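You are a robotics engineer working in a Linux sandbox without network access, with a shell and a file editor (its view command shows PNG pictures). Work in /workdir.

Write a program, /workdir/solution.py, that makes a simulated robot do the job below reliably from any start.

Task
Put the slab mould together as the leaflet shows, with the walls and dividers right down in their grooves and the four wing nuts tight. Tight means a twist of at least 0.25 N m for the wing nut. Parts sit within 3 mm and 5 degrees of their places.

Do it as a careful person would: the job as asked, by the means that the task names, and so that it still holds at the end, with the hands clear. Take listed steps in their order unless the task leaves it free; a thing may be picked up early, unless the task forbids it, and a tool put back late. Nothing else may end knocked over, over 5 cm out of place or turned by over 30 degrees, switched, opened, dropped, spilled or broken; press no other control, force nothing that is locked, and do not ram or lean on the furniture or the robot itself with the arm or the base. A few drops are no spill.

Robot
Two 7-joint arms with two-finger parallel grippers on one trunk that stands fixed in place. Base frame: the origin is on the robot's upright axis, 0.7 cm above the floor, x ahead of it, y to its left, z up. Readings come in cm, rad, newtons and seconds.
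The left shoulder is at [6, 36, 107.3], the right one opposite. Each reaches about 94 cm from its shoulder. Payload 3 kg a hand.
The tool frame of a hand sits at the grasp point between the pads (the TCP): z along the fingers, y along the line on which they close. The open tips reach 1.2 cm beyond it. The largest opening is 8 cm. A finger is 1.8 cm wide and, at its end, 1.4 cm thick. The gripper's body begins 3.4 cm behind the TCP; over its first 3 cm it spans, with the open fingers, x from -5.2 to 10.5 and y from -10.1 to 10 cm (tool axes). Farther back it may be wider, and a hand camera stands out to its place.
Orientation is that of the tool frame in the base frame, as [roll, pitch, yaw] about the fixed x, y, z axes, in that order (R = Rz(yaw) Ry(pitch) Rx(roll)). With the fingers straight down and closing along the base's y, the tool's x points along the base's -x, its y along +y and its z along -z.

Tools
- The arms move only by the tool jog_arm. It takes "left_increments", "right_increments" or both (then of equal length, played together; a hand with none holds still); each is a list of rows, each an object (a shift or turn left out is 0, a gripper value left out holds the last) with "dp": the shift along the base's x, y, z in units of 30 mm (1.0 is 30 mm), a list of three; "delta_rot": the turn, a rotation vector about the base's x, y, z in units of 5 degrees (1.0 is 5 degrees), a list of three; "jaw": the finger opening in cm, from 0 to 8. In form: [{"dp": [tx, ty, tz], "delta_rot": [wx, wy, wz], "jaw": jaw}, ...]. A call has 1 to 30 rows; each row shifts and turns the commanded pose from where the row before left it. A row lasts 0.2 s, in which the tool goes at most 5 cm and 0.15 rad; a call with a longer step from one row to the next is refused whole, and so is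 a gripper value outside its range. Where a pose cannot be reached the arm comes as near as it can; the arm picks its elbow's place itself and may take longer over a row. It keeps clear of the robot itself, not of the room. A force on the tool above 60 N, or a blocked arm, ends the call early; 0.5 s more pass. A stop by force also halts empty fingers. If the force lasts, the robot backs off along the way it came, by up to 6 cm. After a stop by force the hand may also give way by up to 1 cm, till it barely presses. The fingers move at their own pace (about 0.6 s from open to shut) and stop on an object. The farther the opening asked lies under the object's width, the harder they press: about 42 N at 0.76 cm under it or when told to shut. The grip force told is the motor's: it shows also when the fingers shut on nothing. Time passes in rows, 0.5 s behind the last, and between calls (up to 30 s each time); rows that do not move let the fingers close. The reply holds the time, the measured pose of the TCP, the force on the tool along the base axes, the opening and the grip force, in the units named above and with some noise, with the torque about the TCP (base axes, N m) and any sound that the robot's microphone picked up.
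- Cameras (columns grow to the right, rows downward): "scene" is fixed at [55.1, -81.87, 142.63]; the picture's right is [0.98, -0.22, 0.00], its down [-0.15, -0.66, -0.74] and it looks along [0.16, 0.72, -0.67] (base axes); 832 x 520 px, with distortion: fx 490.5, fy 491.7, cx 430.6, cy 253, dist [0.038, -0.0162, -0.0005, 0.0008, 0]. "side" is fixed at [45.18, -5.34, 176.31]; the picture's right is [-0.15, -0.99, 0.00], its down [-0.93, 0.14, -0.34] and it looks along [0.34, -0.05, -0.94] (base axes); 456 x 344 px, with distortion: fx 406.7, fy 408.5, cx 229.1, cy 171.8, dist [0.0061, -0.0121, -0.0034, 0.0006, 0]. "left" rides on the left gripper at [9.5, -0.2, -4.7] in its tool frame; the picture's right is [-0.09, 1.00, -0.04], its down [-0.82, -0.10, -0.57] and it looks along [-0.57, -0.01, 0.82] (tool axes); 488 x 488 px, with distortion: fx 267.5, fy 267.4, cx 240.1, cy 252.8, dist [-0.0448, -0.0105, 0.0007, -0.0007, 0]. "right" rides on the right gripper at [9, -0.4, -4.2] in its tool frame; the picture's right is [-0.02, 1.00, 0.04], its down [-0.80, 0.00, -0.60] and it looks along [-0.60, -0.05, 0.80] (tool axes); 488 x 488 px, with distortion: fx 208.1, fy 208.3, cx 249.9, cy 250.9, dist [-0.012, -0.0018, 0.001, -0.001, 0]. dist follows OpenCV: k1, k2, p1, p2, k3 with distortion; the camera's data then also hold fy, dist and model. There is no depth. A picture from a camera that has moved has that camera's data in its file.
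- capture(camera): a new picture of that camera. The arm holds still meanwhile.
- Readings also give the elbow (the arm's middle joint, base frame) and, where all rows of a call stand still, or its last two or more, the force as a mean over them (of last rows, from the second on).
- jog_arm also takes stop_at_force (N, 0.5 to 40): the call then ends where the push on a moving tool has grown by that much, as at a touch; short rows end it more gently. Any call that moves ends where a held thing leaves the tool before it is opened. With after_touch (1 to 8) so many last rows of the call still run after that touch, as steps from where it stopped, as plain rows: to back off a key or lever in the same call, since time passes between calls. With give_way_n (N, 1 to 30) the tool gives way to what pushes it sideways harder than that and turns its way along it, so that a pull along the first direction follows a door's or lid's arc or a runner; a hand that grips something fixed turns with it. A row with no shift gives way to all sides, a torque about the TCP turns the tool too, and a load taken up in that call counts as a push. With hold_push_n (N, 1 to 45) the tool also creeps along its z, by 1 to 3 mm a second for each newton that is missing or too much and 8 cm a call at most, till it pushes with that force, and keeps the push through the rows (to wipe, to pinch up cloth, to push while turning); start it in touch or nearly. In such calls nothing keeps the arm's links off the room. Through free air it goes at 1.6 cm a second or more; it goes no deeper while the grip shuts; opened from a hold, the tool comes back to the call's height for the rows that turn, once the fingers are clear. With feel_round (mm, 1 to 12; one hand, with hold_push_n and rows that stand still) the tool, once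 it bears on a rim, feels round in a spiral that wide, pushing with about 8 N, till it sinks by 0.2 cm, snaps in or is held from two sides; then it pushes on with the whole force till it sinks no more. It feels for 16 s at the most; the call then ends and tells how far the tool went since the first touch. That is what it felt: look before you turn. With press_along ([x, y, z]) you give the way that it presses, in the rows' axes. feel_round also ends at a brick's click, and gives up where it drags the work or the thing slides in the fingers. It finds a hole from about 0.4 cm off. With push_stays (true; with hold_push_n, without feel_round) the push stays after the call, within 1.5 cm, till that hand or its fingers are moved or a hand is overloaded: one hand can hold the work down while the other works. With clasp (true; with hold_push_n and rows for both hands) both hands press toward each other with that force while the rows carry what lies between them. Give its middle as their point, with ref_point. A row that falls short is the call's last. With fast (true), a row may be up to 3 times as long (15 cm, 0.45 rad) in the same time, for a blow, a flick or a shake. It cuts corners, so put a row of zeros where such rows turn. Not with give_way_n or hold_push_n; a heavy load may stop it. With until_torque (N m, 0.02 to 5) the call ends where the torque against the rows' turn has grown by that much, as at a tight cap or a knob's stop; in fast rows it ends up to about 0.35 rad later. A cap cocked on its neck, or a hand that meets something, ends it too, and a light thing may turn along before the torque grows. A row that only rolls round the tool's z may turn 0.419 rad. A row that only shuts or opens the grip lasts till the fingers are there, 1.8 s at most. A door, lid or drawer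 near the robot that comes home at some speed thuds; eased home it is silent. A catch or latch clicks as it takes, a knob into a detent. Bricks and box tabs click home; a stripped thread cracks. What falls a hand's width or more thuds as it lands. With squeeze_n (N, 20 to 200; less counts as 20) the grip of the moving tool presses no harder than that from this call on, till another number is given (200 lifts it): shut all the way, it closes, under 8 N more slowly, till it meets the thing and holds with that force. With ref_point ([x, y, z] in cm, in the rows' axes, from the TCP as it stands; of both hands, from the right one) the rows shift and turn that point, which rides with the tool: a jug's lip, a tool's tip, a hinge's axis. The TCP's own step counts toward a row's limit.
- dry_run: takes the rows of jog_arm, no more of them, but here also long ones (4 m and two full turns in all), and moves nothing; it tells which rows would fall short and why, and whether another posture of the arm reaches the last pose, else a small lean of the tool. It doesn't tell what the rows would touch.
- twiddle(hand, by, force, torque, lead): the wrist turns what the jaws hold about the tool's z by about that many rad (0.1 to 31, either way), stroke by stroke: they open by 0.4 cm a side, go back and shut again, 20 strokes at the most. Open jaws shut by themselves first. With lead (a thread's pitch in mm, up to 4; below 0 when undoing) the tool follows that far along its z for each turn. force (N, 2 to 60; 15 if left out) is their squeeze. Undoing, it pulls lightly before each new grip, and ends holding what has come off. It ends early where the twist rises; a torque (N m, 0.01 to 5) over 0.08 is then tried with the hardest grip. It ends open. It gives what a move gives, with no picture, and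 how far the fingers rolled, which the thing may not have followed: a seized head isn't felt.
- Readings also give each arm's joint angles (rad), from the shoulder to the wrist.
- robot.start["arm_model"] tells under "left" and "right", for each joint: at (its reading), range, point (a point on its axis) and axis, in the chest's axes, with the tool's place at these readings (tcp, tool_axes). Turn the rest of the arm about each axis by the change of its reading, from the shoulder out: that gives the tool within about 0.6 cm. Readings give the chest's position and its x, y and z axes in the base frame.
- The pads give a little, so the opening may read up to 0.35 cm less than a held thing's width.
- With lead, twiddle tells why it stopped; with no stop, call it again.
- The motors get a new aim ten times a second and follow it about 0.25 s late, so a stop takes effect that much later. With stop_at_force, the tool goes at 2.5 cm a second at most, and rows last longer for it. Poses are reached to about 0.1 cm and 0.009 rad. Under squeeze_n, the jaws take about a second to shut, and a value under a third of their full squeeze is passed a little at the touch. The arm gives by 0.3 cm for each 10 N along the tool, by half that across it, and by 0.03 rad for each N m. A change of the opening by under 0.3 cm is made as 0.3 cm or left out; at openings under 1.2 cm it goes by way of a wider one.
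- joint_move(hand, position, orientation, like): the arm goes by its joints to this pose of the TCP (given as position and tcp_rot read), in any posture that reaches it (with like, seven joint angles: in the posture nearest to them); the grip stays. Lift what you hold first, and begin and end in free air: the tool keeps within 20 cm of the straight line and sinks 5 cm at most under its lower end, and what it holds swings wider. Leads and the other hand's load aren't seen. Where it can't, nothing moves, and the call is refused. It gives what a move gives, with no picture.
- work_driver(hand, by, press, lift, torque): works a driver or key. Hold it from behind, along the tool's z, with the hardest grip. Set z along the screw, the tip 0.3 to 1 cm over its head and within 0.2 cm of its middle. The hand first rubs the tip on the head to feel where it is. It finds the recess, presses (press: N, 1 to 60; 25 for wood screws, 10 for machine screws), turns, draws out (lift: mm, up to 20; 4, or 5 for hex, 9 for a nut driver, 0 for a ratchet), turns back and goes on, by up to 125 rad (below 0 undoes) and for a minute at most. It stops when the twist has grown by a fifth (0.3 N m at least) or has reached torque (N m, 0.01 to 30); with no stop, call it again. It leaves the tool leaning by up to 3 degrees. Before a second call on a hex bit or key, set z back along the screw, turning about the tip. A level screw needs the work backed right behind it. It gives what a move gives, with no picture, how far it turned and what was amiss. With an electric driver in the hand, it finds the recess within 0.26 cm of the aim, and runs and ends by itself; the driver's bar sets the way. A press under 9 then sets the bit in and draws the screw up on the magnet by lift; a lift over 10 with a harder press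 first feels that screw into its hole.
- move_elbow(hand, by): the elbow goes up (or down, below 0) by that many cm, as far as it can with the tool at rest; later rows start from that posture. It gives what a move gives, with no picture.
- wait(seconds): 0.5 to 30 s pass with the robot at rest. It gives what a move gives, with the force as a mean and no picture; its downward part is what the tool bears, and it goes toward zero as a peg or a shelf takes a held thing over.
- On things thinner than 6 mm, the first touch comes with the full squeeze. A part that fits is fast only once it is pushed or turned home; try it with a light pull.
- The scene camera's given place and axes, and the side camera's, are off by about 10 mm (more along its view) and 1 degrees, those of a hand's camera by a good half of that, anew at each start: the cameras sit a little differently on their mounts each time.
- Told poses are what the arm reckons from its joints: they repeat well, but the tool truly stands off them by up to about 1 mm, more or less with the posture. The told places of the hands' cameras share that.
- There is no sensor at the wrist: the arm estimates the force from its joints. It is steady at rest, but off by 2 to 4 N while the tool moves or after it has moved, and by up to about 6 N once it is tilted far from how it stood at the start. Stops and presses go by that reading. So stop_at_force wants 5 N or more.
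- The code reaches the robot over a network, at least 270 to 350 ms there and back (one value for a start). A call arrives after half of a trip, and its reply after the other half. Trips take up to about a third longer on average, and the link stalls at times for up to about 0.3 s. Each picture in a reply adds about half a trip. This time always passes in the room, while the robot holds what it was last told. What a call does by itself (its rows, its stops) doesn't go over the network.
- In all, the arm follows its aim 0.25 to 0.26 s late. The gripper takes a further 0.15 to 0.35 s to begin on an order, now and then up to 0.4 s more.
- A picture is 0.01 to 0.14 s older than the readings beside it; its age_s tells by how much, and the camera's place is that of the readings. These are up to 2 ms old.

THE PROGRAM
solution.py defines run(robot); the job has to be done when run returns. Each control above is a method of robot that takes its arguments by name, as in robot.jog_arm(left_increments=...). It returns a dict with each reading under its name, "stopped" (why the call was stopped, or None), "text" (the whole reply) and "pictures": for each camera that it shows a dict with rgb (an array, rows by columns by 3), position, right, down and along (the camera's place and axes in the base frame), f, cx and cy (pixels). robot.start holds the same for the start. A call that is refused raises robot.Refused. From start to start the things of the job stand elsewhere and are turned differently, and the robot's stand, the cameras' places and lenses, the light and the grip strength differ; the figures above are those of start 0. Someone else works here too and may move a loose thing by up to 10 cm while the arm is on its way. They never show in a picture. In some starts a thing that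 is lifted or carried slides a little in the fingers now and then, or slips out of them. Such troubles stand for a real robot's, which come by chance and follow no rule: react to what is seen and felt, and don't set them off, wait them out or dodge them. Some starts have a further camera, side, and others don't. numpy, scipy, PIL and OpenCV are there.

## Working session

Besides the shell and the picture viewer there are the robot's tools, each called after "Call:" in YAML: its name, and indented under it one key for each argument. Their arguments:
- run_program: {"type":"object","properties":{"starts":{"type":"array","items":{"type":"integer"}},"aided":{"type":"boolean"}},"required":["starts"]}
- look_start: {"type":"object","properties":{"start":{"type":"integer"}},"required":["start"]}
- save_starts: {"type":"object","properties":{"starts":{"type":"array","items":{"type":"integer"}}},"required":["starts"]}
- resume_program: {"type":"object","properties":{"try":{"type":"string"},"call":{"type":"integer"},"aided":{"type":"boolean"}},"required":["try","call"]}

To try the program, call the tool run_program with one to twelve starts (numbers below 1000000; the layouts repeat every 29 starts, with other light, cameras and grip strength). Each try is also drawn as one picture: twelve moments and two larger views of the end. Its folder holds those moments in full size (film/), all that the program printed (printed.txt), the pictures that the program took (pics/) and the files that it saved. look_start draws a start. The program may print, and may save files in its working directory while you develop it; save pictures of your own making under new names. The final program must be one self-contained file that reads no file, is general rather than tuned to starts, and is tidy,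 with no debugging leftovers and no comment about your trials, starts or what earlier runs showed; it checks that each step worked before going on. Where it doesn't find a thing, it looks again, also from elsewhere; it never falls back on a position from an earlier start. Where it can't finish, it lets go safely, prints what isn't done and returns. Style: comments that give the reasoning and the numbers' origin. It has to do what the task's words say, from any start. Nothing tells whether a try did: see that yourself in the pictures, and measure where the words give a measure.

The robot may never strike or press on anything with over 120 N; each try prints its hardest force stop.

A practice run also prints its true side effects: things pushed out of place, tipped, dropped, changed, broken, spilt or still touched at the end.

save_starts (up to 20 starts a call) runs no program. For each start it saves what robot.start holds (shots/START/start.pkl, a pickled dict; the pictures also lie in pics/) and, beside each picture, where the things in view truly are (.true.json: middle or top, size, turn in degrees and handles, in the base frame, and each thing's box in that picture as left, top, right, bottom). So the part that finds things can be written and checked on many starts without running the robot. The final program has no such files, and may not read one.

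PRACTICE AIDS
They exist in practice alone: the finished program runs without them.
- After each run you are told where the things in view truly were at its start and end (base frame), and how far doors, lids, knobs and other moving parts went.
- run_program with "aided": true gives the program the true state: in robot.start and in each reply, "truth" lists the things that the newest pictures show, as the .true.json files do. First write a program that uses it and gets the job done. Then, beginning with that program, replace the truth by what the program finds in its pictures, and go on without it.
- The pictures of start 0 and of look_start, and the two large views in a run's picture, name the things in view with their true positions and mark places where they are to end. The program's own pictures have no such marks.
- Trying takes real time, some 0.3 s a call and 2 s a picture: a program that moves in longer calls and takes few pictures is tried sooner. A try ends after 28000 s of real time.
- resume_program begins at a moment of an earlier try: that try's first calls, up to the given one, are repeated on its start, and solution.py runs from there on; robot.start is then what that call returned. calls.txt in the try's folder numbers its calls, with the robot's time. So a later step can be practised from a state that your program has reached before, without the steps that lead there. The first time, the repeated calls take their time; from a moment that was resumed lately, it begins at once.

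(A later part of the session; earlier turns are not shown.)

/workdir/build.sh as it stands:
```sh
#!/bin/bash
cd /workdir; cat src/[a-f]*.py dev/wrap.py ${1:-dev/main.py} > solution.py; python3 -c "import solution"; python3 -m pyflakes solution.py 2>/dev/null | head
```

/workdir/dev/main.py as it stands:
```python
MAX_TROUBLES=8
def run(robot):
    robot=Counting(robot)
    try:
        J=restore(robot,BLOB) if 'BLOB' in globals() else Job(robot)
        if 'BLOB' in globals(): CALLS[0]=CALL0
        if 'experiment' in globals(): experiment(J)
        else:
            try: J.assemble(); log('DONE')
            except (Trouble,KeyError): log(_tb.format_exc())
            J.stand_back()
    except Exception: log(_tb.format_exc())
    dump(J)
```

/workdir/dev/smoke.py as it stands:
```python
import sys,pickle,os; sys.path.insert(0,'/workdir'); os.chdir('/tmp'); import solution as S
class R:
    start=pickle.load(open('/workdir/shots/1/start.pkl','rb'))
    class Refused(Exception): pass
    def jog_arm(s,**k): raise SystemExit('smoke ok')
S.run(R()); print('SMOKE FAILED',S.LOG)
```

```bash
cd /workdir && for r in runs/03[3-8]_* runs/040_*; do n=$(grep -c "left the tool\|slipped" $r/log.txt 2>/dev/null); if [ "${n:-0}" -gt 0 ]; then echo -n "$(basename $r): "; grep "pick \|TROUBLE.*\(left the tool\|slipped\)" $r/log.txt | grep -B1 TROUBLE | grep "pick " | awk '{printf "%s %s %s; ", $3,$4,$5}'; grep -c DONE $r/log.txt; fi; done; ls -d runs/03[3-8]_* runs/040_* | wc -l; sed -n 1,96p src/d_scene.py
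```

```text
037_start262: left long wall; right blue divider; 1
037_start264: left short wall; 1
037_start267: left wing nut; left wing nut; 1
037_start271: left short wall; right white divider; 1
037_start274: right white divider; right clamp bar; left wing nut; 1
037_start278: right blue divider; 1
037_start279: right white divider; left wing nut; 1
038_start278: right blue divider; right blue divider; left wing nut; 1
040_start324: left wing nut; 1
040_start325: left long wall; right blue divider; left wing nut; left wing nut; left wing nut; 1
040_start330: left short wall; left wing nut; 1
040_start333: left wing nut; left wing nut; 1
40


# --------------------------------------------------------------------------
# What stands where, and moving among it
# --------------------------------------------------------------------------

# The leaflet's steps in order. Each part's place in the mould as (x, y, z, yaw),
# with the walls' grooves facing inward, and how far it slides down into it.
WALL_TOP = 5.6 - GROOVE_DEPTH
BAR_TOP = WALL_TOP + 1.3
STEPS = (("long wall", [(0, -8.25, WALL_TOP - 2.8, 0), (0, 8.25, WALL_TOP - 2.8, 180)], GROOVE_DEPTH),
         ("short wall", [(11.25, 0, WALL_TOP - 2.8, 90), (-11.25, 0, WALL_TOP - 2.8, -90)], 5.6),
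         ("white divider", [(0, y, 2.45, 0) for y in (-2.617, 2.617)], WALL_TOP),
         ("blue divider", [(x, 0, 2.45, 90) for x in (-3.617, 3.617)], WALL_TOP),
         ("clamp bar", [(x, 0, WALL_TOP + 0.65, 90) for x in (-11.25, 11.25)], STUD_TOP - WALL_TOP),
         ("wing nut", [(x, y, BAR_TOP + 1.05, 0) for x, y in STUDS], STUD_TOP - BAR_TOP))
KIT = {kind: len(places) for kind, places, _ in STEPS}


class Scene:
    """Both arms and everything known about the table."""

    def __init__(self, robot):
        self.robot, readings = robot, dict(robot.start)
        self.arms = left, right = Arm(robot, "left", readings), Arm(robot, "right", readings)
        left.other, right.other = right, left
        self.bench = self.mould = None
        # Until it has been seen, the room's wall is taken to be an elbow's width from the shoulder.
        self.room = Body("room", Shape([box(400, (ELBOW_RADIUS + 2, 60), 400)], spacing=500), pose(left.shoulder))
        self.fixtures, self.boards, self.loose = [], [], []
        self.placed = []   # parts that are in, posed in the mould's frame
        self.shapes, self.surveyed = {}, False

    def things(self, but=()):
        return [b for b in self.fixtures + self.boards + [self.mould] + self.loose if b is not None and b not in but]

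    def clearance(self, arm, tool, opening=None, but=(), enough=2.0):
        things = self.things(but)
        return min([body.gap(things, enough) for body in arm.bodies(tool, opening)]
                   + [thing.outside(arm.balls(tool)).min() - LINK_RADIUS for thing in things])

    def way(self, arm, start, goal, opening=None, mind_other=False):
        """A free path: up as far as needed, across, bowing aside if need be, and down
        again; or None. With `mind_other` it also keeps off the other arm."""
        (low, high), other = sorted((start[2, 3], goal[2, 3])), arm.other.pose
        room = min(3.0, arm.room(start, other) - 0.5)
        if mind_other and arm.room(goal, other) < room:
            return None
        away = unit(((start + goal)[:3, 3] / 2 - other[:3, 3]) * (1, 1, 0))
        heights = (-np.inf, *(high + np.arange(0, 17, 2)), *np.arange(high - 4, low, -4))
        excused = 0 if arm.reaches(start, 0.4) else 2   # an arm that stands at a limit may move off it
        # A far-leaning hand may have to be set upright on the way, lest the wrist go straight.
        leaning = max(start[2, 2], goal[2, 2]) > -0.9
        for upright, bow, height in itertools.product((0, 1) if leaning else (0,), (0, 6, -6, 14), heights):
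            corners = up, over = [shifted(p, max(0, height - p[2, 3]) * Z) for p in (start, goal)]
            if upright:
                corners = [up, *(pose(p[:3, 3], turn(swing(p[:3, 2], -Z)) @ p[:3, :3]) for p in corners), over]
            if bow:
                straight = arm.route(*corners[upright:upright + 2])
                corners.insert(upright + 1, shifted(straight[len(straight) // 2], bow * away))
            across = [up] + [p for leg in zip(corners, corners[1:]) for p in arm.route(*leg)]
            checked = [up] + across[:0:-1] + [between(a, b, 0.5) for a, b in zip(across, across[1:])]
            # The corners come twice, so that the lagging arm does not cut them.
            path = arm.route(start, up) + across + [over] + arm.route(over, goal)
            if (all(arm.reaches(p, 0.4) for p in across[excused:])
                    and all(self.clearance(arm, p, opening, enough=1.5) >= 1.5 for p in checked)
                    and not (mind_other and any(arm.room(p, other) < room for p in path))):
                return path
        return None

    def mind_elbow(self, arm, path):
        """Left to itself the elbow wanders sideways from move to move, toward the room's
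        wall or the other arm. Where need be, swing it to suit the path that lies ahead."""
        def risk(joints):
            worst = 0.0
            for tool in path[1::2] + path[-1:]:
                joints = arm.track(joints, tool)
                to_wall = self.room.outside(arm.chain(joints)[1][3:4])[0]
                worst = max(worst, abs(joints[2]) + 0.3 * max(0, ELBOW_RADIUS + 4 - to_wall))
            return worst

        angles = arm.read("joint angles")
        now = risk(angles)
        if now > 0.75:
            options = [(risk(postures[k]) + 0.1 * k, postures[:k + 1])
                       for postures in map(arm.twisted, (-1, 1)) for k in range(len(postures))]
            if abs(angles[2]) > 1.2:   # from there no small steps lead back; one swing does, given room
                swung = [arm.chain(joints)[0] for joints in np.linspace(angles, arm.untwisted(), 15)]
                if all(self.clearance(arm, tool) >= 2 and arm.room(tool, arm.other.pose) > 3 for tool in swung):
                    options.append((risk(arm.untwisted()) + 0.5, [arm.untwisted()]))
            least, postures = min(options, key=lambda o: o[0], default=(now, []))
            log('  elbow',arm.name,now,least,len(postures)) #D
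            if least < now - 0.15:
                with contextlib.suppress(self.robot.Refused):
                    arm.adopt(postures)
```

```bash
cd /workdir && ./build.sh && OMP_NUM_THREADS=1 python3 dev/smoke.py | tail -1; df -h . | tail -1
```

```text
/dev/vda        252G   21G   61G  26% /smoke ok
```

Call:
run_program:
  starts: [334,335,336,337,338,339,340,341,342,343,344,345]

```text
start 334: the program ran to its end; ended at 2429 s after 1037 calls; force stops 0; side effects: none; picture: runs/046_start334/film.png
truly, at the start (base frame, cm): slab mould base middle [77.9, 7.5, 78.7], turned -91.0 degrees; long mould wall middle [72.9, 45.7, 77.5], turned -171.0 degrees; short mould wall middle [80.6, 36.1, 77.5], turned -171.0 degrees; long white divider middle [76.6, -13.8, 77.2], turned 157.0 degrees; short blue divider middle [75.9, -24.6, 77.2], turned 165.0 degrees; clamp bar middle [74.3, -31.0, 75.4], turned 165.0 degrees; long mould wall middle [73.7, 40.7, 77.5], turned -171.0 degrees; short mould wall middle [81.4, 31.1, 77.5], turned 9.0 degrees; long white divider middle [77.0, -18.7, 77.2], turned 168.0 degrees; short blue divider middle [75.2, -27.0, 77.2], turned 168.0 degrees; clamp bar middle [73.4, -35.4, 75.4], turned 168.0 degrees; wing nut middle [70.7, 33.6, 75.8], turned 95.0 degrees; wing nut middle [67.6, 29.3, 75.8], turned -178.0 degrees; wing nut middle [60.5, 31.9, 75.8], turned -107.0 degrees; wing nut middle [67.0, 25.9, 75.5], turned -6.0 degrees; wall board middle [74.2, 37.7, 75.0], turned -81.0 degrees
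truly, at the end (base frame, cm): slab mould base middle [65.6, 7.4, 78.7], turned -92.0 degrees; long mould wall middle [74.0, 7.2, 78.5], turned 88.0 degrees; short mould wall middle [66.0, 18.8, 78.5], turned 178.0 degrees; long white divider middle [63.0, 7.5, 78.7], turned 88.0 degrees; short blue divider middle [65.6, 3.8, 78.7], turned 178.0 degrees; clamp bar middle [65.3, -4.0, 81.9], turned 178.0 degrees; long mould wall middle [57.3, 7.7, 78.4], turned -92.0 degrees; short mould wall middle [65.4, -4.0, 78.4], turned -2.0 degrees; long white divider middle [68.3, 7.4, 78.7], turned -92.0 degrees; short blue divider middle [65.7, 11.0, 78.7], turned 178.0 degrees; clamp bar middle [65.9, 18.8, 81.9], turned 178.0 degrees; wing nut middle [54.8, -3.7, 83.6], turned 158.0 degrees; wing nut middle [55.5, 19.1, 83.7], turned -10.0 degrees; wing nut middle [76.4, 18.4, 83.7], turned 129.0 degrees; wing nut middle [75.7, -4.3, 83.7], turned -105.0 degrees; wall board middle [74.3, 37.6, 75.0], turned -81.0 degrees

start 335: the program ran to its end; ended at 2751 s after 1175 calls; force stops 0; side effects: none; picture: runs/046_start335/film.png
truly, at the start (base frame, cm): slab mould base middle [73.0, -9.1, 77.7], turned 78.0 degrees; long mould wall middle [75.6, 28.8, 76.6], turned -172.0 degrees; short mould wall middle [82.8, 19.6, 76.6], turned -172.0 degrees; long white divider middle [71.8, -28.8, 76.2], turned 160.0 degrees; short blue divider middle [67.8, -38.4, 76.2], turned 160.0 degrees; clamp bar middle [66.0, -44.8, 74.5], turned -17.0 degrees; long mould wall middle [76.3, 24.0, 76.6], turned -172.0 degrees; short mould wall middle [83.4, 14.9, 76.6], turned 8.0 degrees; long white divider middle [70.2, -34.5, 76.2], turned -6.0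 degrees; short blue divider middle [67.1, -40.6, 76.2], turned 156.0 degrees; clamp bar middle [64.5, -50.3, 74.5], turned 162.0 degrees; wing nut middle [70.1, 19.3, 74.9], turned -83.0 degrees; wing nut middle [67.7, 10.6, 74.6], turned 121.0 degrees; wing nut middle [67.3, 15.1, 74.9], turned 13.0 degrees; wing nut middle [60.0, 13.7, 73.8], turned 177.0 degrees; wall board middle [76.7, 21.2, 74.2], turned -82.0 degrees
truly, at the end (base frame, cm): slab mould base middle [63.2, -6.6, 77.7], turned 83.0 degrees; long mould wall middle [71.1, -7.5, 77.4], turned 83.0 degrees; short mould wall middle [64.4, 4.1, 77.4], turned 173.0 degrees; long white divider middle [65.7, -7.0, 77.7], turned -96.0 degrees; short blue divider middle [63.6, -3.3, 77.7], turned 173.0 degrees; clamp bar middle [64.4, 4.2, 80.8], turned -7.0 degrees; long mould wall middle [55.3, -5.7, 77.4], turned -97.0 degrees; short mould wall middle [61.9, -17.4, 77.4], turned -7.0 degrees; long white divider middle [60.7, -6.4, 77.7], turned 83.0 degrees; short blue divider middle [62.8, -10.2, 77.7], turned 173.0 degrees; clamp bar middle [61.9, -17.4, 80.8], turned 174.0 degrees; wing nut middle [52.1, -16.3, 82.4], turned -102.0 degrees; wing nut middle [71.8, -18.5, 82.4], turned 50.0 degrees; wing nut middle [74.3, 3.0, 82.4], turned 61.0 degrees; wing nut middle [54.5, 5.3, 82.4], turned -75.0 degrees; divider board middle [67.3, -39.8, 74.2], turned -110.0 degrees
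Trying again: the fingers missed the wing nut

start 336: the program ran to its end; ended at 2670 s after 1150 calls; force stops 2, the hardest at 60 N; side effects: none; picture: runs/046_start336/film.png
truly, at the start (base frame, cm): slab mould base middle [73.4, -4.1, 78.8], turned -3.0 degrees; long mould wall middle [73.3, 35.9, 77.7], turned 172.0 degrees; short mould wall middle [77.5, 25.2, 77.7], turned 172.0 degrees; long white divider middle [77.6, -23.3, 77.4], turned -176.0 degrees; short blue divider middle [75.9, -31.4, 77.4], turned 8.0 degrees; clamp bar middle [74.1, -39.4, 75.7], turned 176.0 degrees; long mould wall middle [72.6, 31.2, 77.7], turned 172.0 degrees; short mould wall middle [76.9, 20.4, 77.7], turned -8.0 degrees; long white divider middle [76.3, -27.4, 77.4], turned -177.0 degrees; short blue divider middle [75.5, -35.4, 77.4], turned 175.0 degrees; clamp bar middle [74.7, -43.4, 75.7], turned 175.0 degrees; wing nut middle [67.7, 26.4, 75.8], turned -96.0 degrees; wing nut middle [64.8, 23.9, 76.0], turned 130.0 degrees; wing nut middle [55.7, 25.4, 75.0], turned 106.0 degrees; wing nut middle [63.6, 15.7, 75.0], turned -175.0 degrees; divider board middle [75.8, -32.9, 75.3], turned -95.0 degrees
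truly, at the end (base frame, cm): slab mould base middle [65.8, 0.2, 78.8], turned -4.0 degrees; long mould wall middle [65.3, -7.6, 78.6], turned -4.0 degrees; short mould wall middle [76.6, -0.5, 78.6], turned 86.0 degrees; long white divider middle [65.6, -2.3, 78.8], turned 176.0 degrees; short blue divider middle [69.2, 0.0, 78.8], turned 86.0 degrees; clamp bar middle [76.6, -0.5, 81.9], turned -94.0 degrees; long mould wall middle [66.3, 8.1, 78.6], turned 176.0 degrees; short mould wall middle [55.0, 0.9, 78.6], turned -94.0 degrees; long white divider middle [65.9, 2.7, 78.8], turned 176.0 degrees; short blue divider middle [62.3, 0.4, 78.8], turned -94.0 degrees; clamp bar middle [55.0, 1.0, 81.9], turned -94.0 degrees; wing nut middle [77.2, 9.4, 83.5], turned 137.0 degrees; wing nut middle [55.7, 10.8, 83.5], turned 138.0 degrees; wing nut middle [75.9, -10.3, 83.5], turned 153.0 degrees; wing nut middle [54.4, -8.9, 83.5], turned 166.0 degrees; wall board middle [74.2, 27.8, 75.3], turned -96.0 degrees
Trying again: the left hand did not arrive: stopped in row 26 (left hand): the held thing left the tool; the commanded pose is now the measured one

start 337: the program ran to its end; ended at 2758 s after 1147 calls; force stops 0; side effects: none; picture: runs/046_start337/film.png
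truly, at the start (base frame, cm): slab mould base middle [78.2, 8.7, 77.7], turned -94.0 degrees; long mould wall middle [77.1, 45.1, 76.5], turned 178.0 degrees; short mould wall middle [83.4, 34.7, 76.5], turned 178.0 degrees; long white divider middle [76.7, -12.0, 76.2], turned -174.0 degrees; short blue divider middle [77.4, -17.9, 76.2], turned -174.0 degrees; clamp bar middle [75.3, -27.9, 74.5], turned 176.0 degrees; long mould wall middle [76.8, 40.2, 76.5], turned 178.0 degrees; short mould wall middle [83.3, 29.8, 76.5], turned -2.0 degrees; long white divider middle [77.1, -16.0, 76.2], turned -174.0 degrees; short blue divider middle [78.5, -22.2, 76.2], turned 180.0 degrees; clamp bar middle [83.4, -33.0, 74.5], turned 177.0 degrees; wing nut middle [68.8, 36.9, 74.9], turned -56.0 degrees; wing nut middle [70.8, 27.2, 74.0], turned 177.0 degrees; wing nut middle [63.3, 36.2, 74.6], turned 5.0 degrees; wing nut middle [63.3, 32.6, 74.9], turned -180.0 degrees; divider board middle [77.6, -21.6, 74.1], turned -84.0 degrees
truly, at the end (base frame, cm): slab mould base middle [65.8, 7.1, 77.7], turned -96.0 degrees; long mould wall middle [73.8, 6.3, 77.4], turned 84.0 degrees; short mould wall middle [67.0, 18.0, 77.4], turned 174.0 degrees; long white divider middle [68.2, 6.9, 77.7], turned -96.0 degrees; short blue divider middle [66.1, 10.6, 77.7], turned -7.0 degrees; clamp bar middle [64.6, -3.7, 80.7], turned 174.0 degrees; long mould wall middle [57.8, 8.0, 77.4], turned -96.0 degrees; short mould wall middle [64.6, -3.7, 77.4], turned -6.0 degrees; long white divider middle [63.3, 7.4, 77.7], turned -96.0 degrees; short blue divider middle [65.4, 3.7, 77.7], turned -7.0 degrees; clamp bar middle [67.0, 17.9, 80.7], turned 174.0 degrees; wing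 nut middle [54.7, -2.6, 82.4], turned -10.0 degrees; wing nut middle [57.1, 19.0, 82.4], turned 27.0 degrees; wing nut middle [74.5, -4.8, 82.4], turned 29.0 degrees; wing nut middle [76.9, 16.8, 82.4], turned -123.0 degrees; wall board middle [76.8, 37.3, 74.1], turned -92.0 degrees
Trying again: the fingers met something above the wing nut
Trying again: the left hand did not arrive: stopped in row 15 (left hand): the held thing left the tool; the commanded pose is now the measured one

start 338: the program ran to its end; ended at 2265 s after 986 calls; force stops 0; side effects: none; picture: runs/046_start338/film.png
truly, at the start (base frame, cm): slab mould base middle [77.7, -8.9, 78.7], turned -86.0 degrees; long mould wall middle [69.4, 29.3, 77.6], turned -173.0 degrees; short mould wall middle [76.2, 21.9, 77.6], turned -173.0 degrees; long white divider middle [70.6, -27.5, 77.3], turned -173.0 degrees; short blue divider middle [73.4, -37.0, 77.3], turned 166.0 degrees; clamp bar middle [72.3, -45.5, 75.6], turned -179.0 degrees; long mould wall middle [70.0, 24.5, 77.6], turned -173.0 degrees; short mould wall middle [76.9, 15.3, 77.6], turned 7.0 degrees; long white divider middle [73.2, -33.0, 77.3], turned -176.0 degrees; short blue divider middle [73.6, -41.0, 77.3], turned -177.0 degrees; clamp bar middle [74.1, -49.1, 75.6], turned -177.0 degrees; wing nut middle [63.3, 18.7, 76.0], turned 163.0 degrees; wing nut middle [66.8, 14.5, 75.7], turned -111.0 degrees; wing nut middle [58.7, 18.8, 76.0], turned 131.0 degrees; wing nut middle [58.7, 13.6, 76.0], turned 21.0 degrees; wall board middle [70.3, 21.7, 75.3], turned -83.0 degrees
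truly, at the end (base frame, cm): slab mould base middle [65.8, -7.0, 78.7], turned -87.0 degrees; long mould wall middle [57.9, -7.3, 78.5], turned -87.0 degrees; short mould wall middle [66.4, -17.7, 78.5], turned 3.0 degrees; long white divider middle [63.4, -7.1, 78.7], turned -87.0 degrees; short blue divider middle [65.6, -3.5, 78.7], turned -177.0 degrees; clamp bar middle [66.4, -17.7, 81.8], turned -177.0 degrees; long mould wall middle [73.7, -6.6, 78.5], turned 93.0 degrees; short mould wall middle [65.3, 3.8, 78.5], turned -177.0 degrees; long white divider middle [68.3, -6.8, 78.7], turned -87.0 degrees; short blue divider middle [66.0, -10.4, 78.7], turned -177.0 degrees; clamp bar middle [65.2, 3.7, 81.8], turned -177.0 degrees; wing nut middle [75.0, 4.3, 83.4], turned -47.0 degrees; wing nut middle [76.2, -17.1, 83.4], turned -128.0 degrees; wing nut middle [56.6, -18.2, 83.4], turned -78.0 degrees; wing nut middle [55.4, 3.2, 83.4], turned 89.0 degrees; wall board middle [70.4, 21.7, 75.3], turned -83.0 degrees

start 339: the program ran to its end; ended at 2582 s after 1062 calls; force stops 0; side effects: none; picture: runs/046_start339/film.png
truly, at the start (base frame, cm): slab mould base middle [82.0, 2.3, 79.0], turned -85.0 degrees; long mould wall middle [76.4, 40.0, 77.9], turned -178.0 degrees; short mould wall middle [82.6, 30.1, 77.9], turned -178.0 degrees; long white divider middle [80.3, -18.3, 77.6], turned -175.0 degrees; short blue divider middle [81.0, -26.4, 77.6], turned -175.0 degrees; clamp bar middle [81.6, -34.3, 75.8], turned -175.0 degrees; long mould wall middle [75.8, 37.2, 77.9], turned -179.0 degrees; short mould wall middle [82.8, 25.2, 77.9], turned 2.0 degrees; long white divider middle [82.0, -22.9, 77.6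], turned -170.0 degrees; short blue divider middle [80.4, -28.5, 77.6], turned -176.0 degrees; clamp bar middle [73.9, -38.9, 75.8], turned 0.0 degrees; wing nut middle [71.8, 29.0, 76.2], turned 97.0 degrees; wing nut middle [70.1, 24.5, 76.2], turned -170.0 degrees; wing nut middle [66.3, 30.1, 75.9], turned -100.0 degrees; wing nut middle [61.1, 21.7, 75.2], turned 64.0 degrees; divider board middle [81.1, -28.0, 75.5], turned -85.0 degrees
truly, at the end (base frame, cm): slab mould base middle [68.3, 0.3, 79.0], turned -90.0 degrees; long mould wall middle [60.4, 0.2, 78.8], turned -90.0 degrees; short mould wall middle [68.3, 11.2, 78.8], turned -180.0 degrees; long white divider middle [65.8, 0.3, 79.0], turned -90.0 degrees; short blue divider middle [68.3, -3.2, 79.0], turned -180.0 degrees; clamp bar middle [68.3, -10.6, 82.1], turned -180.0 degrees; long mould wall middle [76.4, 0.4, 78.8], turned 90.0 degrees; short mould wall middle [68.4, -10.6, 78.8], turned 0.0 degrees; long white divider middle [70.8, 0.3, 79.0], turned -90.0 degrees; short blue divider middle [68.3, 3.8, 79.0], turned -179.0 degrees; clamp bar middle [68.3, 11.3, 82.1], turned 0.0 degrees; wing nut middle [58.4, -10.6, 83.7], turned -38.0 degrees; wing nut middle [78.3, 11.3, 83.8], turned 98.0 degrees; wing nut middle [58.3, 11.2, 83.8], turned -102.0 degrees; wing nut middle [78.3, -10.5, 83.8], turned 17.0 degrees; wall board middle [77.1, 33.0, 75.5], turned -87.0 degrees
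Trying again: the wing nut has moved

start 340: the program ran to its end; ended at 2770 s after 1170 calls; force stops 0; side effects: none; picture: runs/046_start340/film.png
truly, at the start (base frame, cm): slab mould base middle [79.6, -10.6, 79.1], turned -93.0 degrees; long mould wall middle [79.6, 28.4, 78.0], turned 174.0 degrees; short mould wall middle [84.2, 18.0, 78.0], turned 174.0 degrees; long white divider middle [76.2, -30.6, 77.7], turned 178.0 degrees; short blue divider middle [74.1, -39.8, 77.7], turned 178.0 degrees; clamp bar middle [72.1, -47.6, 76.0], turned -179.0 degrees; long mould wall middle [79.1, 23.8, 78.0], turned 174.0 degrees; short mould wall middle [83.7, 13.3, 78.0], turned -6.0 degrees; long white divider middle [75.7, -34.8, 77.7], turned 178.0 degrees; short blue divider middle [74.0, -43.8, 77.7], turned 178.0 degrees; clamp bar middle [73.8, -51.7, 76.0], turned 178.0 degrees; wing nut middle [69.6, 20.6, 76.1], turned 70.0 degrees; wing nut middle [71.1, 14.1, 76.3], turned -158.0 degrees; wing nut middle [65.2, 21.7, 76.1], turned -71.0 degrees; wing nut middle [64.0, 14.3, 76.1], turned 99.0 degrees; wall board middle [78.8, 21.0, 75.6], turned -96.0 degrees
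truly, at the end (base frame, cm): slab mould base middle [66.1, -6.7, 79.1], turned -90.0 degrees; long mould wall middle [73.8, -6.7, 78.8], turned 90.0 degrees; short mould wall middle [66.0, 3.9, 78.8], turned -180.0 degrees; long white divider middle [63.6, -6.8, 79.1], turned -90.0 degrees; short blue divider middle [66.0, -3.4, 79.1], turned -179.0 degrees; clamp bar middle [66.0, 3.9, 82.1], turned 180.0 degrees; long mould wall middle [58.3, -6.7, 78.8], turned -90.0 degrees; short mould wall middle [66.1, -17.3, 78.8], turned 0.0 degrees; long white divider middle [68.5, -6.7, 79.1], turned -90.0 degrees; short blue divider middle [66.1, -10.1, 79.1], turned -180.0 degrees; clamp bar middle [66.1, -17.3, 82.1], turned -180.0 degrees; wing nut middle [75.8, -17.3, 83.7], turned 23.0 degrees; wing nut middle [75.7, 3.9, 83.7], turned 54.0 degrees; wing nut middle [56.4, -17.3, 83.7], turned -167.0 degrees; wing nut middle [56.3, 3.9, 83.7], turned -86.0 degrees; divider board middle [74.1, -41.3, 75.6], turned -92.0 degrees
Trying again: the wing nut has moved
Trying again: the left hand did not arrive: stopped in row 13 (left hand): the held thing left the tool; the commanded pose is now the measured one

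start 341: the program ran to its end; ended at 2634 s after 1092 calls; force stops 0; side effects: none; picture: runs/046_start341/film.png
truly, at the start (base frame, cm): slab mould base middle [78.1, -5.0, 77.6], turned -108.0 degrees; long mould wall middle [80.5, 32.0, 76.5], turned 170.0 degrees; short mould wall middle [84.3, 21.3, 76.5], turned 170.0 degrees; long white divider middle [71.2, -25.7, 76.1], turned 176.0 degrees; short blue divider middle [71.1, -32.3, 76.1], turned 174.0 degrees; clamp bar middle [70.1, -41.3, 74.4], turned 176.0 degrees; long mould wall middle [79.6, 27.4, 76.5], turned 170.0 degrees; short mould wall middle [83.4, 16.7, 76.5], turned -10.0 degrees; long white divider middle [69.9, -29.3, 76.1], turned 166.0 degrees; short blue divider middle [70.4, -37.6, 76.1], turned 176.0 degrees; clamp bar middle [69.8, -45.4, 74.4], turned 176.0 degrees; wing nut middle [72.2, 24.4, 74.8], turned 94.0 degrees; wing nut middle [70.6, 19.5, 74.8], turned 179.0 degrees; wing nut middle [65.8, 23.7, 74.8], turned 141.0 degrees; wing nut middle [64.5, 21.0, 74.8], turned -58.0 degrees; divider board middle [70.5, -35.1, 74.1], turned -94.0 degrees
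truly, at the end (base frame, cm): slab mould base middle [64.2, -1.0, 77.6], turned -109.0 degrees; long mould wall middle [71.6, -3.6, 77.3], turned 71.0 degrees; short mould wall middle [60.7, -11.0, 77.3], turned -19.0 degrees; long white divider middle [66.6, -1.8, 77.6], turned -109.0 degrees; short blue divider middle [65.4, 2.3, 77.6], turned 161.0 degrees; clamp bar middle [60.7, -11.0, 80.6], turned 161.0 degrees; long mould wall middle [56.9, 1.6, 77.3], turned -109.0 degrees; short mould wall middle [67.8, 9.0, 77.3], turned 161.0 degrees; long white divider middle [62.0, -0.1, 77.6], turned -110.0 degrees; short blue divider middle [63.2, -4.1, 77.6], turned 161.0 degrees; clamp bar middle [67.8, 9.0, 80.6], turned 161.0 degrees; wing nut middle [51.6, -7.8, 82.2], turned 176.0 degrees; wing nut middle [69.9, -14.2, 82.2], turned 174.0 degrees; wing nut middle [58.6, 12.2, 82.2], turned -153.0 degrees; wing nut middle [76.9, 5.8, 82.2], turned 49.0 degrees; divider board middle [70.5, -35.1, 74.1], turned -94.0 degrees
Trying again: the right hand did not arrive: stopped in row 4 (right hand): the held thing left the tool; the commanded pose is now the measured one
Trying again: the clamp bar has moved
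Trying again: the right hand did not arrive: stopped in row 2 (right hand): the held thing left the tool; the commanded pose is now the measured one

start 342: the program ran to its end; ended at 3257 s after 1366 calls; force stops 0; side effects: none; picture: runs/046_start342/film.png
truly, at the start (base frame, cm): slab mould base middle [73.8, -3.0, 79.4], turned -87.0 degrees; long mould wall middle [74.4, 32.7, 78.3], turned -180.0 degrees; short mould wall middle [80.1, 22.7, 78.3], turned -180.0 degrees; long white divider middle [70.1, -24.1, 78.0], turned -25.0 degrees; short blue divider middle [66.3, -33.9, 78.0], turned 158.0 degrees; clamp bar middle [63.7, -39.5, 76.3], turned 163.0 degrees; long mould wall middle [75.6, 27.9, 78.3], turned 180.0 degrees; short mould wall middle [80.1, 18.0, 78.3], turned 0.0 degrees; long white divider middle [70.1, -29.6, 78.0], turned 165.0 degrees; short blue divider middle [66.6, -36.4, 78.0], turned 161.0 degrees; clamp bar middle [61.8, -42.9, 76.3], turned 162.0 degrees; wing nut middle [66.4, 22.6, 76.6], turned -15.0 degrees; wing nut middle [66.3, 15.8, 76.4], turned 28.0 degrees; wing nut middle [58.2, 26.5, 75.6], turned 87.0 degrees; wing nut middle [60.2, 22.2, 76.4], turned -56.0 degrees; divider board middle [67.4, -34.0, 75.9], turned -109.0 degrees
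truly, at the end (base frame, cm): slab mould base middle [66.3, -3.2, 79.4], turned -97.0 degrees; long mould wall middle [58.6, -2.3, 79.2], turned -97.0 degrees; short mould wall middle [67.6, 7.4, 79.2], turned 173.0 degrees; long white divider middle [63.9, -2.9, 79.4], turned 83.0 degrees; short blue divider middle [66.0, -6.6, 79.4], turned 173.0 degrees; clamp bar middle [67.6, 7.4, 82.4], turned 173.0 degrees; long mould wall middle [74.1, -4.2, 79.2], turned 83.0 degrees; short mould wall middle [65.1, -13.8, 79.2], turned -7.0 degrees; long white divider middle [68.8, -3.5, 79.4], turned -97.0 degrees; short blue divider middle [66.8, 0.2, 79.4], turned 173.0 degrees; clamp bar middle [65.1, -13.8, 82.4], turned 173.0 degrees; wing nut middle [55.3, -12.6, 84.0], turned -76.0 degrees; wing nut middle [77.3, 6.2, 84.0], turned 140.0 degrees; wing nut middle [74.7, -15.0, 84.0], turned -52.0 degrees; wing nut middle [57.9, 8.6, 84.0], turned -5.0 degrees; divider board middle [67.4, -34.0, 75.9], turned -109.0 degrees
Trying again: the left hand did not arrive: stopped in row 2 (left hand): the held thing left the tool; the commanded pose is now the measured one
Trying again: the right hand did not arrive: stopped in row 2 (right hand): the held thing left the tool; the commanded pose is now the measured one
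Trying again: the wing nut has moved
Trying again: the fingers missed the wing nut

start 343: the program ran to its end; ended at 3017 s after 1242 calls; force stops 0; side effects: none; picture: runs/046_start343/film.png
truly, at the start (base frame, cm): slab mould base middle [79.3, 6.2, 78.7], turned -97.0 degrees; long mould wall middle [72.7, 43.2, 77.6], turned 180.0 degrees; short mould wall middle [78.8, 32.5, 77.6], turned 180.0 degrees; long white divider middle [81.4, -15.5, 77.2], turned -25.0 degrees; short blue divider middle [78.8, -23.9, 77.2], turned -13.0 degrees; clamp bar middle [77.8, -32.4, 75.4], turned 161.0 degrees; long mould wall middle [72.7, 38.1, 77.6], turned 180.0 degrees; short mould wall middle [78.8, 27.5, 77.6], turned 0.0 degrees; long white divider middle [79.7, -19.7, 77.2], turned 167.0 degrees; short blue divider middle [77.8, -28.0, 77.2], turned 167.0 degrees; clamp bar middle [75.9, -36.3, 75.4], turned 163.0 degrees; wing nut middle [67.9, 33.4, 75.8], turned -154.0 degrees; wing nut middle [66.5, 25.6, 75.8], turned -40.0 degrees; wing nut middle [61.3, 33.3, 75.8], turned 74.0 degrees; wing nut middle [58.1, 27.6, 75.8], turned -72.0 degrees; divider board middle [78.4, -25.4, 75.0], turned -103.0 degrees
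truly, at the end (base frame, cm): slab mould base middle [67.2, 6.5, 78.7], turned -96.0 degrees; long mould wall middle [75.6, 5.6, 78.5], turned 84.0 degrees; short mould wall middle [68.5, 17.8, 78.5], turned 174.0 degrees; long white divider middle [64.6, 6.8, 78.7], turned -96.0 degrees; short blue divider middle [67.6, 10.2, 78.7], turned -6.0 degrees; clamp bar middle [66.0, -4.9, 82.0], turned 174.0 degrees; long mould wall middle [58.9, 7.4, 78.5], turned -96.0 degrees; short mould wall middle [66.1, -4.9, 78.5], turned -6.0 degrees; long white divider middle [69.9, 6.3, 78.7], turned -96.0 degrees; short blue divider middle [66.9, 2.9, 78.7], turned 173.0 degrees; clamp bar middle [68.4, 17.8, 82.0], turned -6.0 degrees; wing nut middle [55.6, -3.8, 83.7], turned -52.0 degrees; wing nut middle [76.4, -6.0, 83.7], turned -77.0 degrees; wing nut middle [78.8, 16.7, 83.7], turned -13.0 degrees; wing nut middle [58.1, 18.9, 83.7], turned 168.0 degrees; wall board middle [72.7, 35.0, 75.0], turned -90.0 degrees
Trying again: the long wall is not in its place
Trying again: the long wall is not in its place
Trying again: the long wall does not go in
Trying again: the clamp bar has moved

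start 344: the program ran to its end; ended at 2413 s after 984 calls; force stops 0; side effects: none; picture: runs/046_start344/film.png
truly, at the start (base frame, cm): slab mould base middle [81.5, 0.1, 78.0], turned 169.0 degrees; long mould wall middle [76.8, 34.7, 76.9], turned -172.0 degrees; short mould wall middle [82.3, 26.8, 76.9], turned 7.0 degrees; long white divider middle [79.3, -24.6, 76.5], turned -7.0 degrees; short blue divider middle [78.7, -31.3, 76.5], turned 176.0 degrees; clamp bar middle [75.5, -38.5, 74.7], turned 174.0 degrees; long mould wall middle [75.6, 31.6, 76.9], turned -173.0 degrees; short mould wall middle [82.9, 21.8, 76.9], turned 7.0 degrees; long white divider middle [78.1, -28.5, 76.5], turned 173.0 degrees; short blue divider middle [77.5, -33.7, 76.5], turned 180.0 degrees; clamp bar middle [77.8, -44.0, 74.7], turned 176.0 degrees; wing nut middle [68.1, 24.9, 75.1], turned -20.0 degrees; wing nut middle [70.3, 18.6, 75.1], turned 94.0 degrees; wing nut middle [62.9, 24.3, 74.8], turned -141.0 degrees; wing nut middle [65.0, 21.4, 74.8], turned 32.0 degrees; wall board middle [76.0, 28.6, 74.4], turned -83.0 degrees
truly, at the end (base frame, cm): slab mould base middle [65.6, -3.9, 77.9], turned -172.0 degrees; long mould wall middle [64.5, 4.4, 77.6], turned -172.0 degrees; short mould wall middle [76.9, -2.2, 77.8], turned 98.0 degrees; long white divider middle [65.3, -1.2, 77.9], turned 8.0 degrees; short blue divider middle [69.2, -3.3, 77.9], turned -82.0 degrees; clamp bar middle [54.4, -5.5, 80.9], turned -82.0 degrees; long mould wall middle [66.9, -12.2, 77.7], turned 8.0 degrees; short mould wall middle [54.3, -5.4, 77.5], turned -82.0 degrees; long white divider middle [66.0, -6.4, 77.9], turned -172.0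 degrees; short blue divider middle [62.1, -4.3, 77.8], turned -81.0 degrees; clamp bar middle [76.8, -2.3, 81.3], turned -82.0 degrees; wing nut middle [52.8, 4.8, 82.6], turned -117.0 degrees; wing nut middle [75.3, 8.1, 83.0], turned 58.0 degrees; wing nut middle [78.3, -12.6, 83.0], turned -127.0 degrees; wing nut middle [55.8, -15.8, 82.7], turned -142.0 degrees; wall board middle [75.9, 28.6, 74.4], turned -83.0 degrees

start 345: the program ran to its end; ended at 2735 s after 1132 calls; force stops 0; side effects: none; picture: runs/046_start345/film.png
truly, at the start (base frame, cm): slab mould base middle [77.6, 7.2, 79.2], turned -85.0 degrees; long mould wall middle [72.3, 43.9, 78.1], turned -173.0 degrees; short mould wall middle [79.6, 34.0, 78.1], turned -173.0 degrees; long white divider middle [76.4, -13.6, 77.7], turned -178.0 degrees; short blue divider middle [76.6, -22.1, 77.7], turned -17.0 degrees; clamp bar middle [78.5, -29.0, 75.9], turned -179.0 degrees; long mould wall middle [72.9, 38.9, 78.1], turned -173.0 degrees; short mould wall middle [80.3, 29.0, 78.1], turned 7.0 degrees; long white divider middle [76.5, -17.8, 77.7], turned -178.0 degrees; short blue divider middle [76.7, -26.4, 77.7], turned -178.0 degrees; clamp bar middle [77.0, -35.0, 75.9], turned -178.0 degrees; wing nut middle [68.8, 31.8, 76.3], turned 82.0 degrees; wing nut middle [68.5, 26.4, 76.3], turned 13.0 degrees; wing nut middle [60.3, 29.9, 76.0], turned 94.0 degrees; wing nut middle [59.3, 25.4, 76.0], turned -85.0 degrees; divider board middle [76.6, -23.8, 75.5], turned -88.0 degrees
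truly, at the end (base frame, cm): slab mould base middle [64.5, 3.9, 79.2], turned -84.0 degrees; long mould wall middle [73.0, 4.7, 79.0], turned 96.0 degrees; short mould wall middle [63.5, 15.3, 79.0], turned -174.0 degrees; long white divider middle [61.9, 3.5, 79.2], turned -84.0 degrees; short blue divider middle [64.2, 7.4, 79.2], turned 6.0 degrees; clamp bar middle [65.7, -7.6, 82.5], turned -174.0 degrees; long mould wall middle [56.2, 3.0, 79.0], turned -84.0 degrees; short mould wall middle [65.7, -7.6, 79.0], turned 6.0 degrees; long white divider middle [67.2, 4.1, 79.2], turned -84.0 degrees; short blue divider middle [64.9, 0.2, 79.2], turned -174.0 degrees; clamp bar middle [63.4, 15.3, 82.5], turned -174.0 degrees; wing nut middle [55.2, -8.6, 84.2], turned 125.0 degrees; wing nut middle [53.0, 14.3, 84.2], turned -55.0 degrees; wing nut middle [73.9, 16.3, 84.2], turned 133.0 degrees; wing nut middle [76.1, -6.5, 84.2], turned 100.0 degrees; wall board middle [72.0, 36.0, 75.5], turned -85.0 degrees
Trying again: the clamp bar does not go in
```

```bash
cd /workdir; grep -n "passed its limit" -B5 -A4 runs/046_start336/log.txt | cut -c1-210 | head -40; echo; grep -n "CHECK\|TROUBLE\|pick \|hover\|entered\|pressed\|eased\|SEATED\|FELT\|WALL" runs/046_start343/log.txt | sed -n 1,75p | cut -c1-170
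```

```text
390-chest position: [0.0, -0.01, 107.31]
391-chest axes: [[1.0, 0.0, 0.0], [0.0, 1.0, 0.0], [0.0, 0.0, 1.0]]
392-stopped in row 2 (left hand): it sank and bears again, or is held from two sides; the commanded pose is now the measured one
393-1490.6   turned -0.66 [-6.2 -1.5  6.7] [-0.07  0.11  0.14] 1.30
394-1492.7   pulled 0.60 0.15 3.70 1.30
395:1493.8   STOP left stopped in row 2 (left hand): the force on the tool passed its limit at 60 N (the readings are from after the stop); the commanded [-0.6  2.4  0. ] 
396-1493.8   pulled 0.90 0.28 1.80 1.30
397-1496.7   pulled 1.20 1.25 2.60 1.30
398-1514.1 mould [0.24 0.12 0.04] [0.63, 0.58] 0.66 tilt [ 0.1  -0.14] 0.05
399-1514.1   stud [ 0.04  0.18 -0.06] 0.72
--
502-2105.5 mould [ 0.05 -0.1   0.01] [0.63, 0.58] 0.68 tilt [ 0.05 -0.17] -0.02
503-2111.4   STOP right stopped in row 15 (right hand): the force on the tool changed by as much as was asked; the commanded pose now lies on the row's li [0.9 0.1 1.5] 
504-2113.9   pinned [-0.12  0.16 -0.01] [-2.9 -0.3 14.8] 
505-2118.0 mould [0.03 0.08 0.06] [0.58, 0.54] 0.63 tilt [-0.01 -0.31] 0.04
506-2118.0   holds [-0.15  0.09 -0.05] [-2.4  0.2 14.4]
507:2127.4   STOP left stopped in row 1 (right hand): the force on the tool passed its limit at 60 N (the readings are from after the stop); the commande [-0.1  0.2  0.3] 
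508-2138.0   stroke 180 of 179 [0.14 0.01 0.  ] 1.30 1.30 [-0.6  0.2  0.9] [0.   0.11 0.1 ]
509-2150.1   stroke 360 of 180 [ 0.15 -0.02 -0.04] 1.30 1.30 [-1.6 -0.2 -1.2] [ 0.09 -0.11  0.06]
510-2162.4   stroke 540 of 180 [ 0.13  0.01 -0.04] 1.30 1.30 [-1.5  1.8  1. ] [ 0.09 -0.06  0.06]
511-2174.4   stroke 720 of 179 [ 0.11 -0.   -0.04] 1.30 1.30 [ 0.6  0.7 -0.2] [0.01 0.1  0.  ]

1:   0.0 CHECKPOINT 0 survey cpu 0
37: 141.8 CHECKPOINT 59 make_ready cpu 45
43: 233.4 CHECKPOINT 80 ('long wall',) cpu 55
48: 248.9 pick left long wall [72.8 43.1 79.1] y-0 tilt0 off [-0.    0.    1.63] open 2.61 cost 3.43
54: 277.2   hover error [0.24 0.3  8.16] [-1.   -0.51  0.47]
57: 282.9   hover error [ 0.06  0.02 -0.01] [-0.38 -0.42 -0.94]
60: 292.5   entered [0.09 0.38] off [0.05 0.14] [-0.18  0.63  0.54] [-2.4  0.4  5.8]
63: 301.8   entered [0.65 0.39] off [0.21 0.16] [-0.04 -0.56 -0.14] [-2.2 -0.6  7.9]
65: 306.0   pressed 0.09 [-3.6 -0.3  1.1]
68: 309.8   SEATED long wall [0.24 0.23 0.05] [-0.   -0.63  0.03]
71: 352.6   FELT long wall [0.12 0.26]
72: 352.6 TROUBLE the long wall is not in its place
73: 358.7 CHECKPOINT 124 ('long wall',) cpu 64
79: 419.8   FELT long wall [0.16 0.28]
81: 419.8 pick left long wall [75.   5.6 80.1] y-92 tilt0 off [-0.   -0.    1.63] open 2.68 cost 3.43
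87: 439.7   hover error [0.42 0.22 7.86] [ 0.08 -0.12  0.35]
90: 445.1   hover error [-0.01  0.02  0.02] [-0.15 -0.37 -0.37]
93: 454.6   entered [-0.06  0.37] off [-0.25  0.06] [0.13 0.9  0.37] [-3.7 -0.8  9.4]
96: 464.3   entered [0.64 0.37] off [0.27 0.12] [-0.32 -0.55  0.05] [-3.3 -2.6 10.1]
98: 468.4   pressed 0.07 [-0.9 -2.5 -0.2]
101: 471.5   SEATED long wall [0.27 0.24 0.03] [-0.   -0.53 -0.11]
104: 513.7   FELT long wall [0.2  0.26]
105: 513.7 TROUBLE the long wall is not in its place
106: 519.9 CHECKPOINT 177 ('long wall',) cpu 74
113: 584.3   FELT long wall [0.18 0.25]
115: 584.3 pick left long wall [75.3  6.8 80.1] y-92 tilt0 off [1.3  0.   1.63] open 2.68 cost 3.95
121: 603.8   hover error [0.07 0.28 7.82] [-0.32 -0.51  1.03]
124: 609.3   hover error [ 0.07 -0.11  0.07] [ 0.19 -0.52 -0.25]
127: 618.9   entered [0.62 0.32] off [-0.03  0.12] [ 0.31 -0.61  0.43] [-1.7 -1.2  4.4]
129: 623.0   pressed 0.15 [-3.2 -1.5  1.4]
132: 626.3   SEATED long wall [-0.1   0.18  0.16] [-0.   -0.27 -0.11]
133: 626.3 CHECKPOINT 217 ('long wall',) cpu 83
138: 642.2 pick left long wall [72.7 38.1 79.1] y180 tilt0 off [-0.   -0.    1.63] open 2.61 cost 2.45
144: 666.2   hover error [-0.14 -0.1   8.05] [-0.19  0.02 -0.79]
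147: 671.8   hover error [ 0.03 -0.04  0.01] [0.15 0.28 0.58]
150: 681.4   entered [0.36 0.2 ] off [-0.01 -0.03] [-0.19 -0.33  0.09] [-3.6 -0.9 -0.2]
153: 690.6   entered [0.34 0.2 ] off [-0.05 -0.02] [ 0.21 -0.28  0.1 ] [-0.4 -0.7  6.9]
156: 699.8   entered [0.35 0.18] off [-0.05  0.02] [-0.02 -0.37  0.22] [-1.2 -2.4 12.8]
159: 702.4   hover error [-0.07 -0.   -0.67] [-0.19  0.76  0.02]
162: 705.0   hover error [-0.07  0.03 -0.13] [ 0.15 -0.5  -0.04]
165: 714.5   entered [0.31 0.19] off [0.04 0.02] [ 0.04 -0.25  0.26] [-0.4 -0.1  1.7]
168: 723.8   entered [0.33 0.22] off [-0.05  0.02] [ 0.04 -0.23  0.29] [-1.4  0.   5.6]
171: 733.0   entered [0.37 0.18] off [-0.04  0.04] [ 0.04 -0.39  0.48] [-2.5 -0.4 11.8]
174: 735.6   hover error [-0.07 -0.02 -0.8 ] [-0.07 -0.34  0.45]
177: 738.2   hover error [-0.07 -0.03 -0.01] [-0.07  0.17 -0.05]
180: 747.8   entered [0.51 0.17] off [ 0.04 -0.05] [ 0.16 -0.73  0.44] [ 2.7 -0.9 -3.9]
183: 757.0   entered [0.29 0.2 ] off [ 0.04 -0.  ] [ 0.33 -0.2   0.68] [1.2 2.2 3.9]
186: 766.3   entered [0.21 0.29] off [-0.07  0.06] [-0.24  0.16  0.38] [-0.5 -0.6 11.1]
187: 769.0 TROUBLE the long wall does not go in
188: 775.7 CHECKPOINT 285 ('long wall',) cpu 92
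192: 804.3   WALL [-0.   -0.04 -0.1 ] 0.78 3
197: 821.0 pick left long wall [74.1 38.  79.1] y-180 tilt0 off [-1.3   0.    1.63] open 2.61 cost 2.97
203: 846.8   hover error [-0.01 -0.29  8.02] [ 0.76 -0.99  0.16]
206: 852.6   hover error [ 0.05  0.02 -0.  ] [-0.06  0.21  0.18]
209: 862.2   entered [1.02 0.61] off [ 0.03 -0.01] [-0.27 -0.86  0.17] [-1.9  1.2  0.9]
211: 866.2   pressed -0.26 [-1.6 -0.7  2.2]
214: 869.5   SEATED long wall [-0.01 -0.08 -0.13] [ 0.04 -0.   -0.05]
215: 869.5 CHECKPOINT 326 ('short wall',) cpu 100
220: 885.6 pick left short wall [78.8 32.5 79.1] y-0 tilt0 off [0.   0.   1.63] open 2.61 cost 3.27
226: 906.2   hover error [-0.03  0.04  3.16] [ 0.44 -0.9  -0.03]
229: 909.9   hover error [ 0.05 -0.02  0.05] [-0.07 -0.23 -0.01]
232: 919.5   entered [0.69 1.27] off [-0.01 -0.13] [ 0.15  2.03 -0.29] [ 2.4 -2.1 -0.4]
233: 926.5   pressed -0.10 [-2.8  0.4 11.1]
236: 930.7   SEATED short wall [-0.12  0.01 -0.22] [-0.16  0.57 -0.11]
238: 954.7   FELT short wall [-0.14 -0.24]
239: 954.7 CHECKPOINT 363 ('short wall',) cpu 105
244: 968.0 pick left short wall [75.  27.4 79.1] y-0 tilt0 off [-3.79 -0.    1.63] open 2.61 cost 4.00
250: 991.9   hover error [-0.19  0.16  3.08] [ 0.07 -0.24 -0.19]
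253: 995.7   hover error [-0.01 -0.06  0.04] [ 0.03 -0.75  0.34]
256:1005.5   entered [0.77 0.76] off [-0.05  0.08] [-0.34 -0.03  0.02] [-0.5 -1.2  0.6]
257:1012.7   pressed -0.17 [-3.7  1.6 10.8]
260:1016.8   SEATED short wall [ 0.03  0.02 -0.08] [ 0.09 -0.88  0.03]
261:1016.8 CHECKPOINT 393 ('white divider',) cpu 111
266:1044.0 pick right white divider [ 79.6 -19.5  78.4] y-14 tilt0 off [0.   0.   1.28] open 1.80 cost 3.29
272:1070.3   hover error [-0.27  0.11  3.05] [-0.74  0.1  -0.12]
```

```bash
cd /workdir && grep -h "  pulled" runs/046_*/log.txt | awk '{k=$3; n[k]++; if ($5>3.7) ok[k]++} END {for (k in n) print k, n[k], ok[k]}'; grep -c "  felt" runs/046_*/log.txt | tr '\n' ' '; grep -h "  pulled 1.20" runs/046_*/log.txt
```

```text
1.20 2 
0.60 50 41
0.90 9 7
runs/046_start334/log.txt:0 runs/046_start335/log.txt:0 runs/046_start336/log.txt:1 runs/046_start337/log.txt:0 runs/046_start338/log.txt:0 runs/046_start339/log.txt:0 runs/046_start340/log.txt:0 runs/046_start341/log.txt:0 runs/046_start342/log.txt:0 runs/046_start343/log.txt:0 runs/046_start344/log.txt:0 runs/046_start345/log.txt:0 1457.4   pulled 1.20 0.82 2.00 1.33
1496.7   pulled 1.20 1.25 2.60 1.30
```

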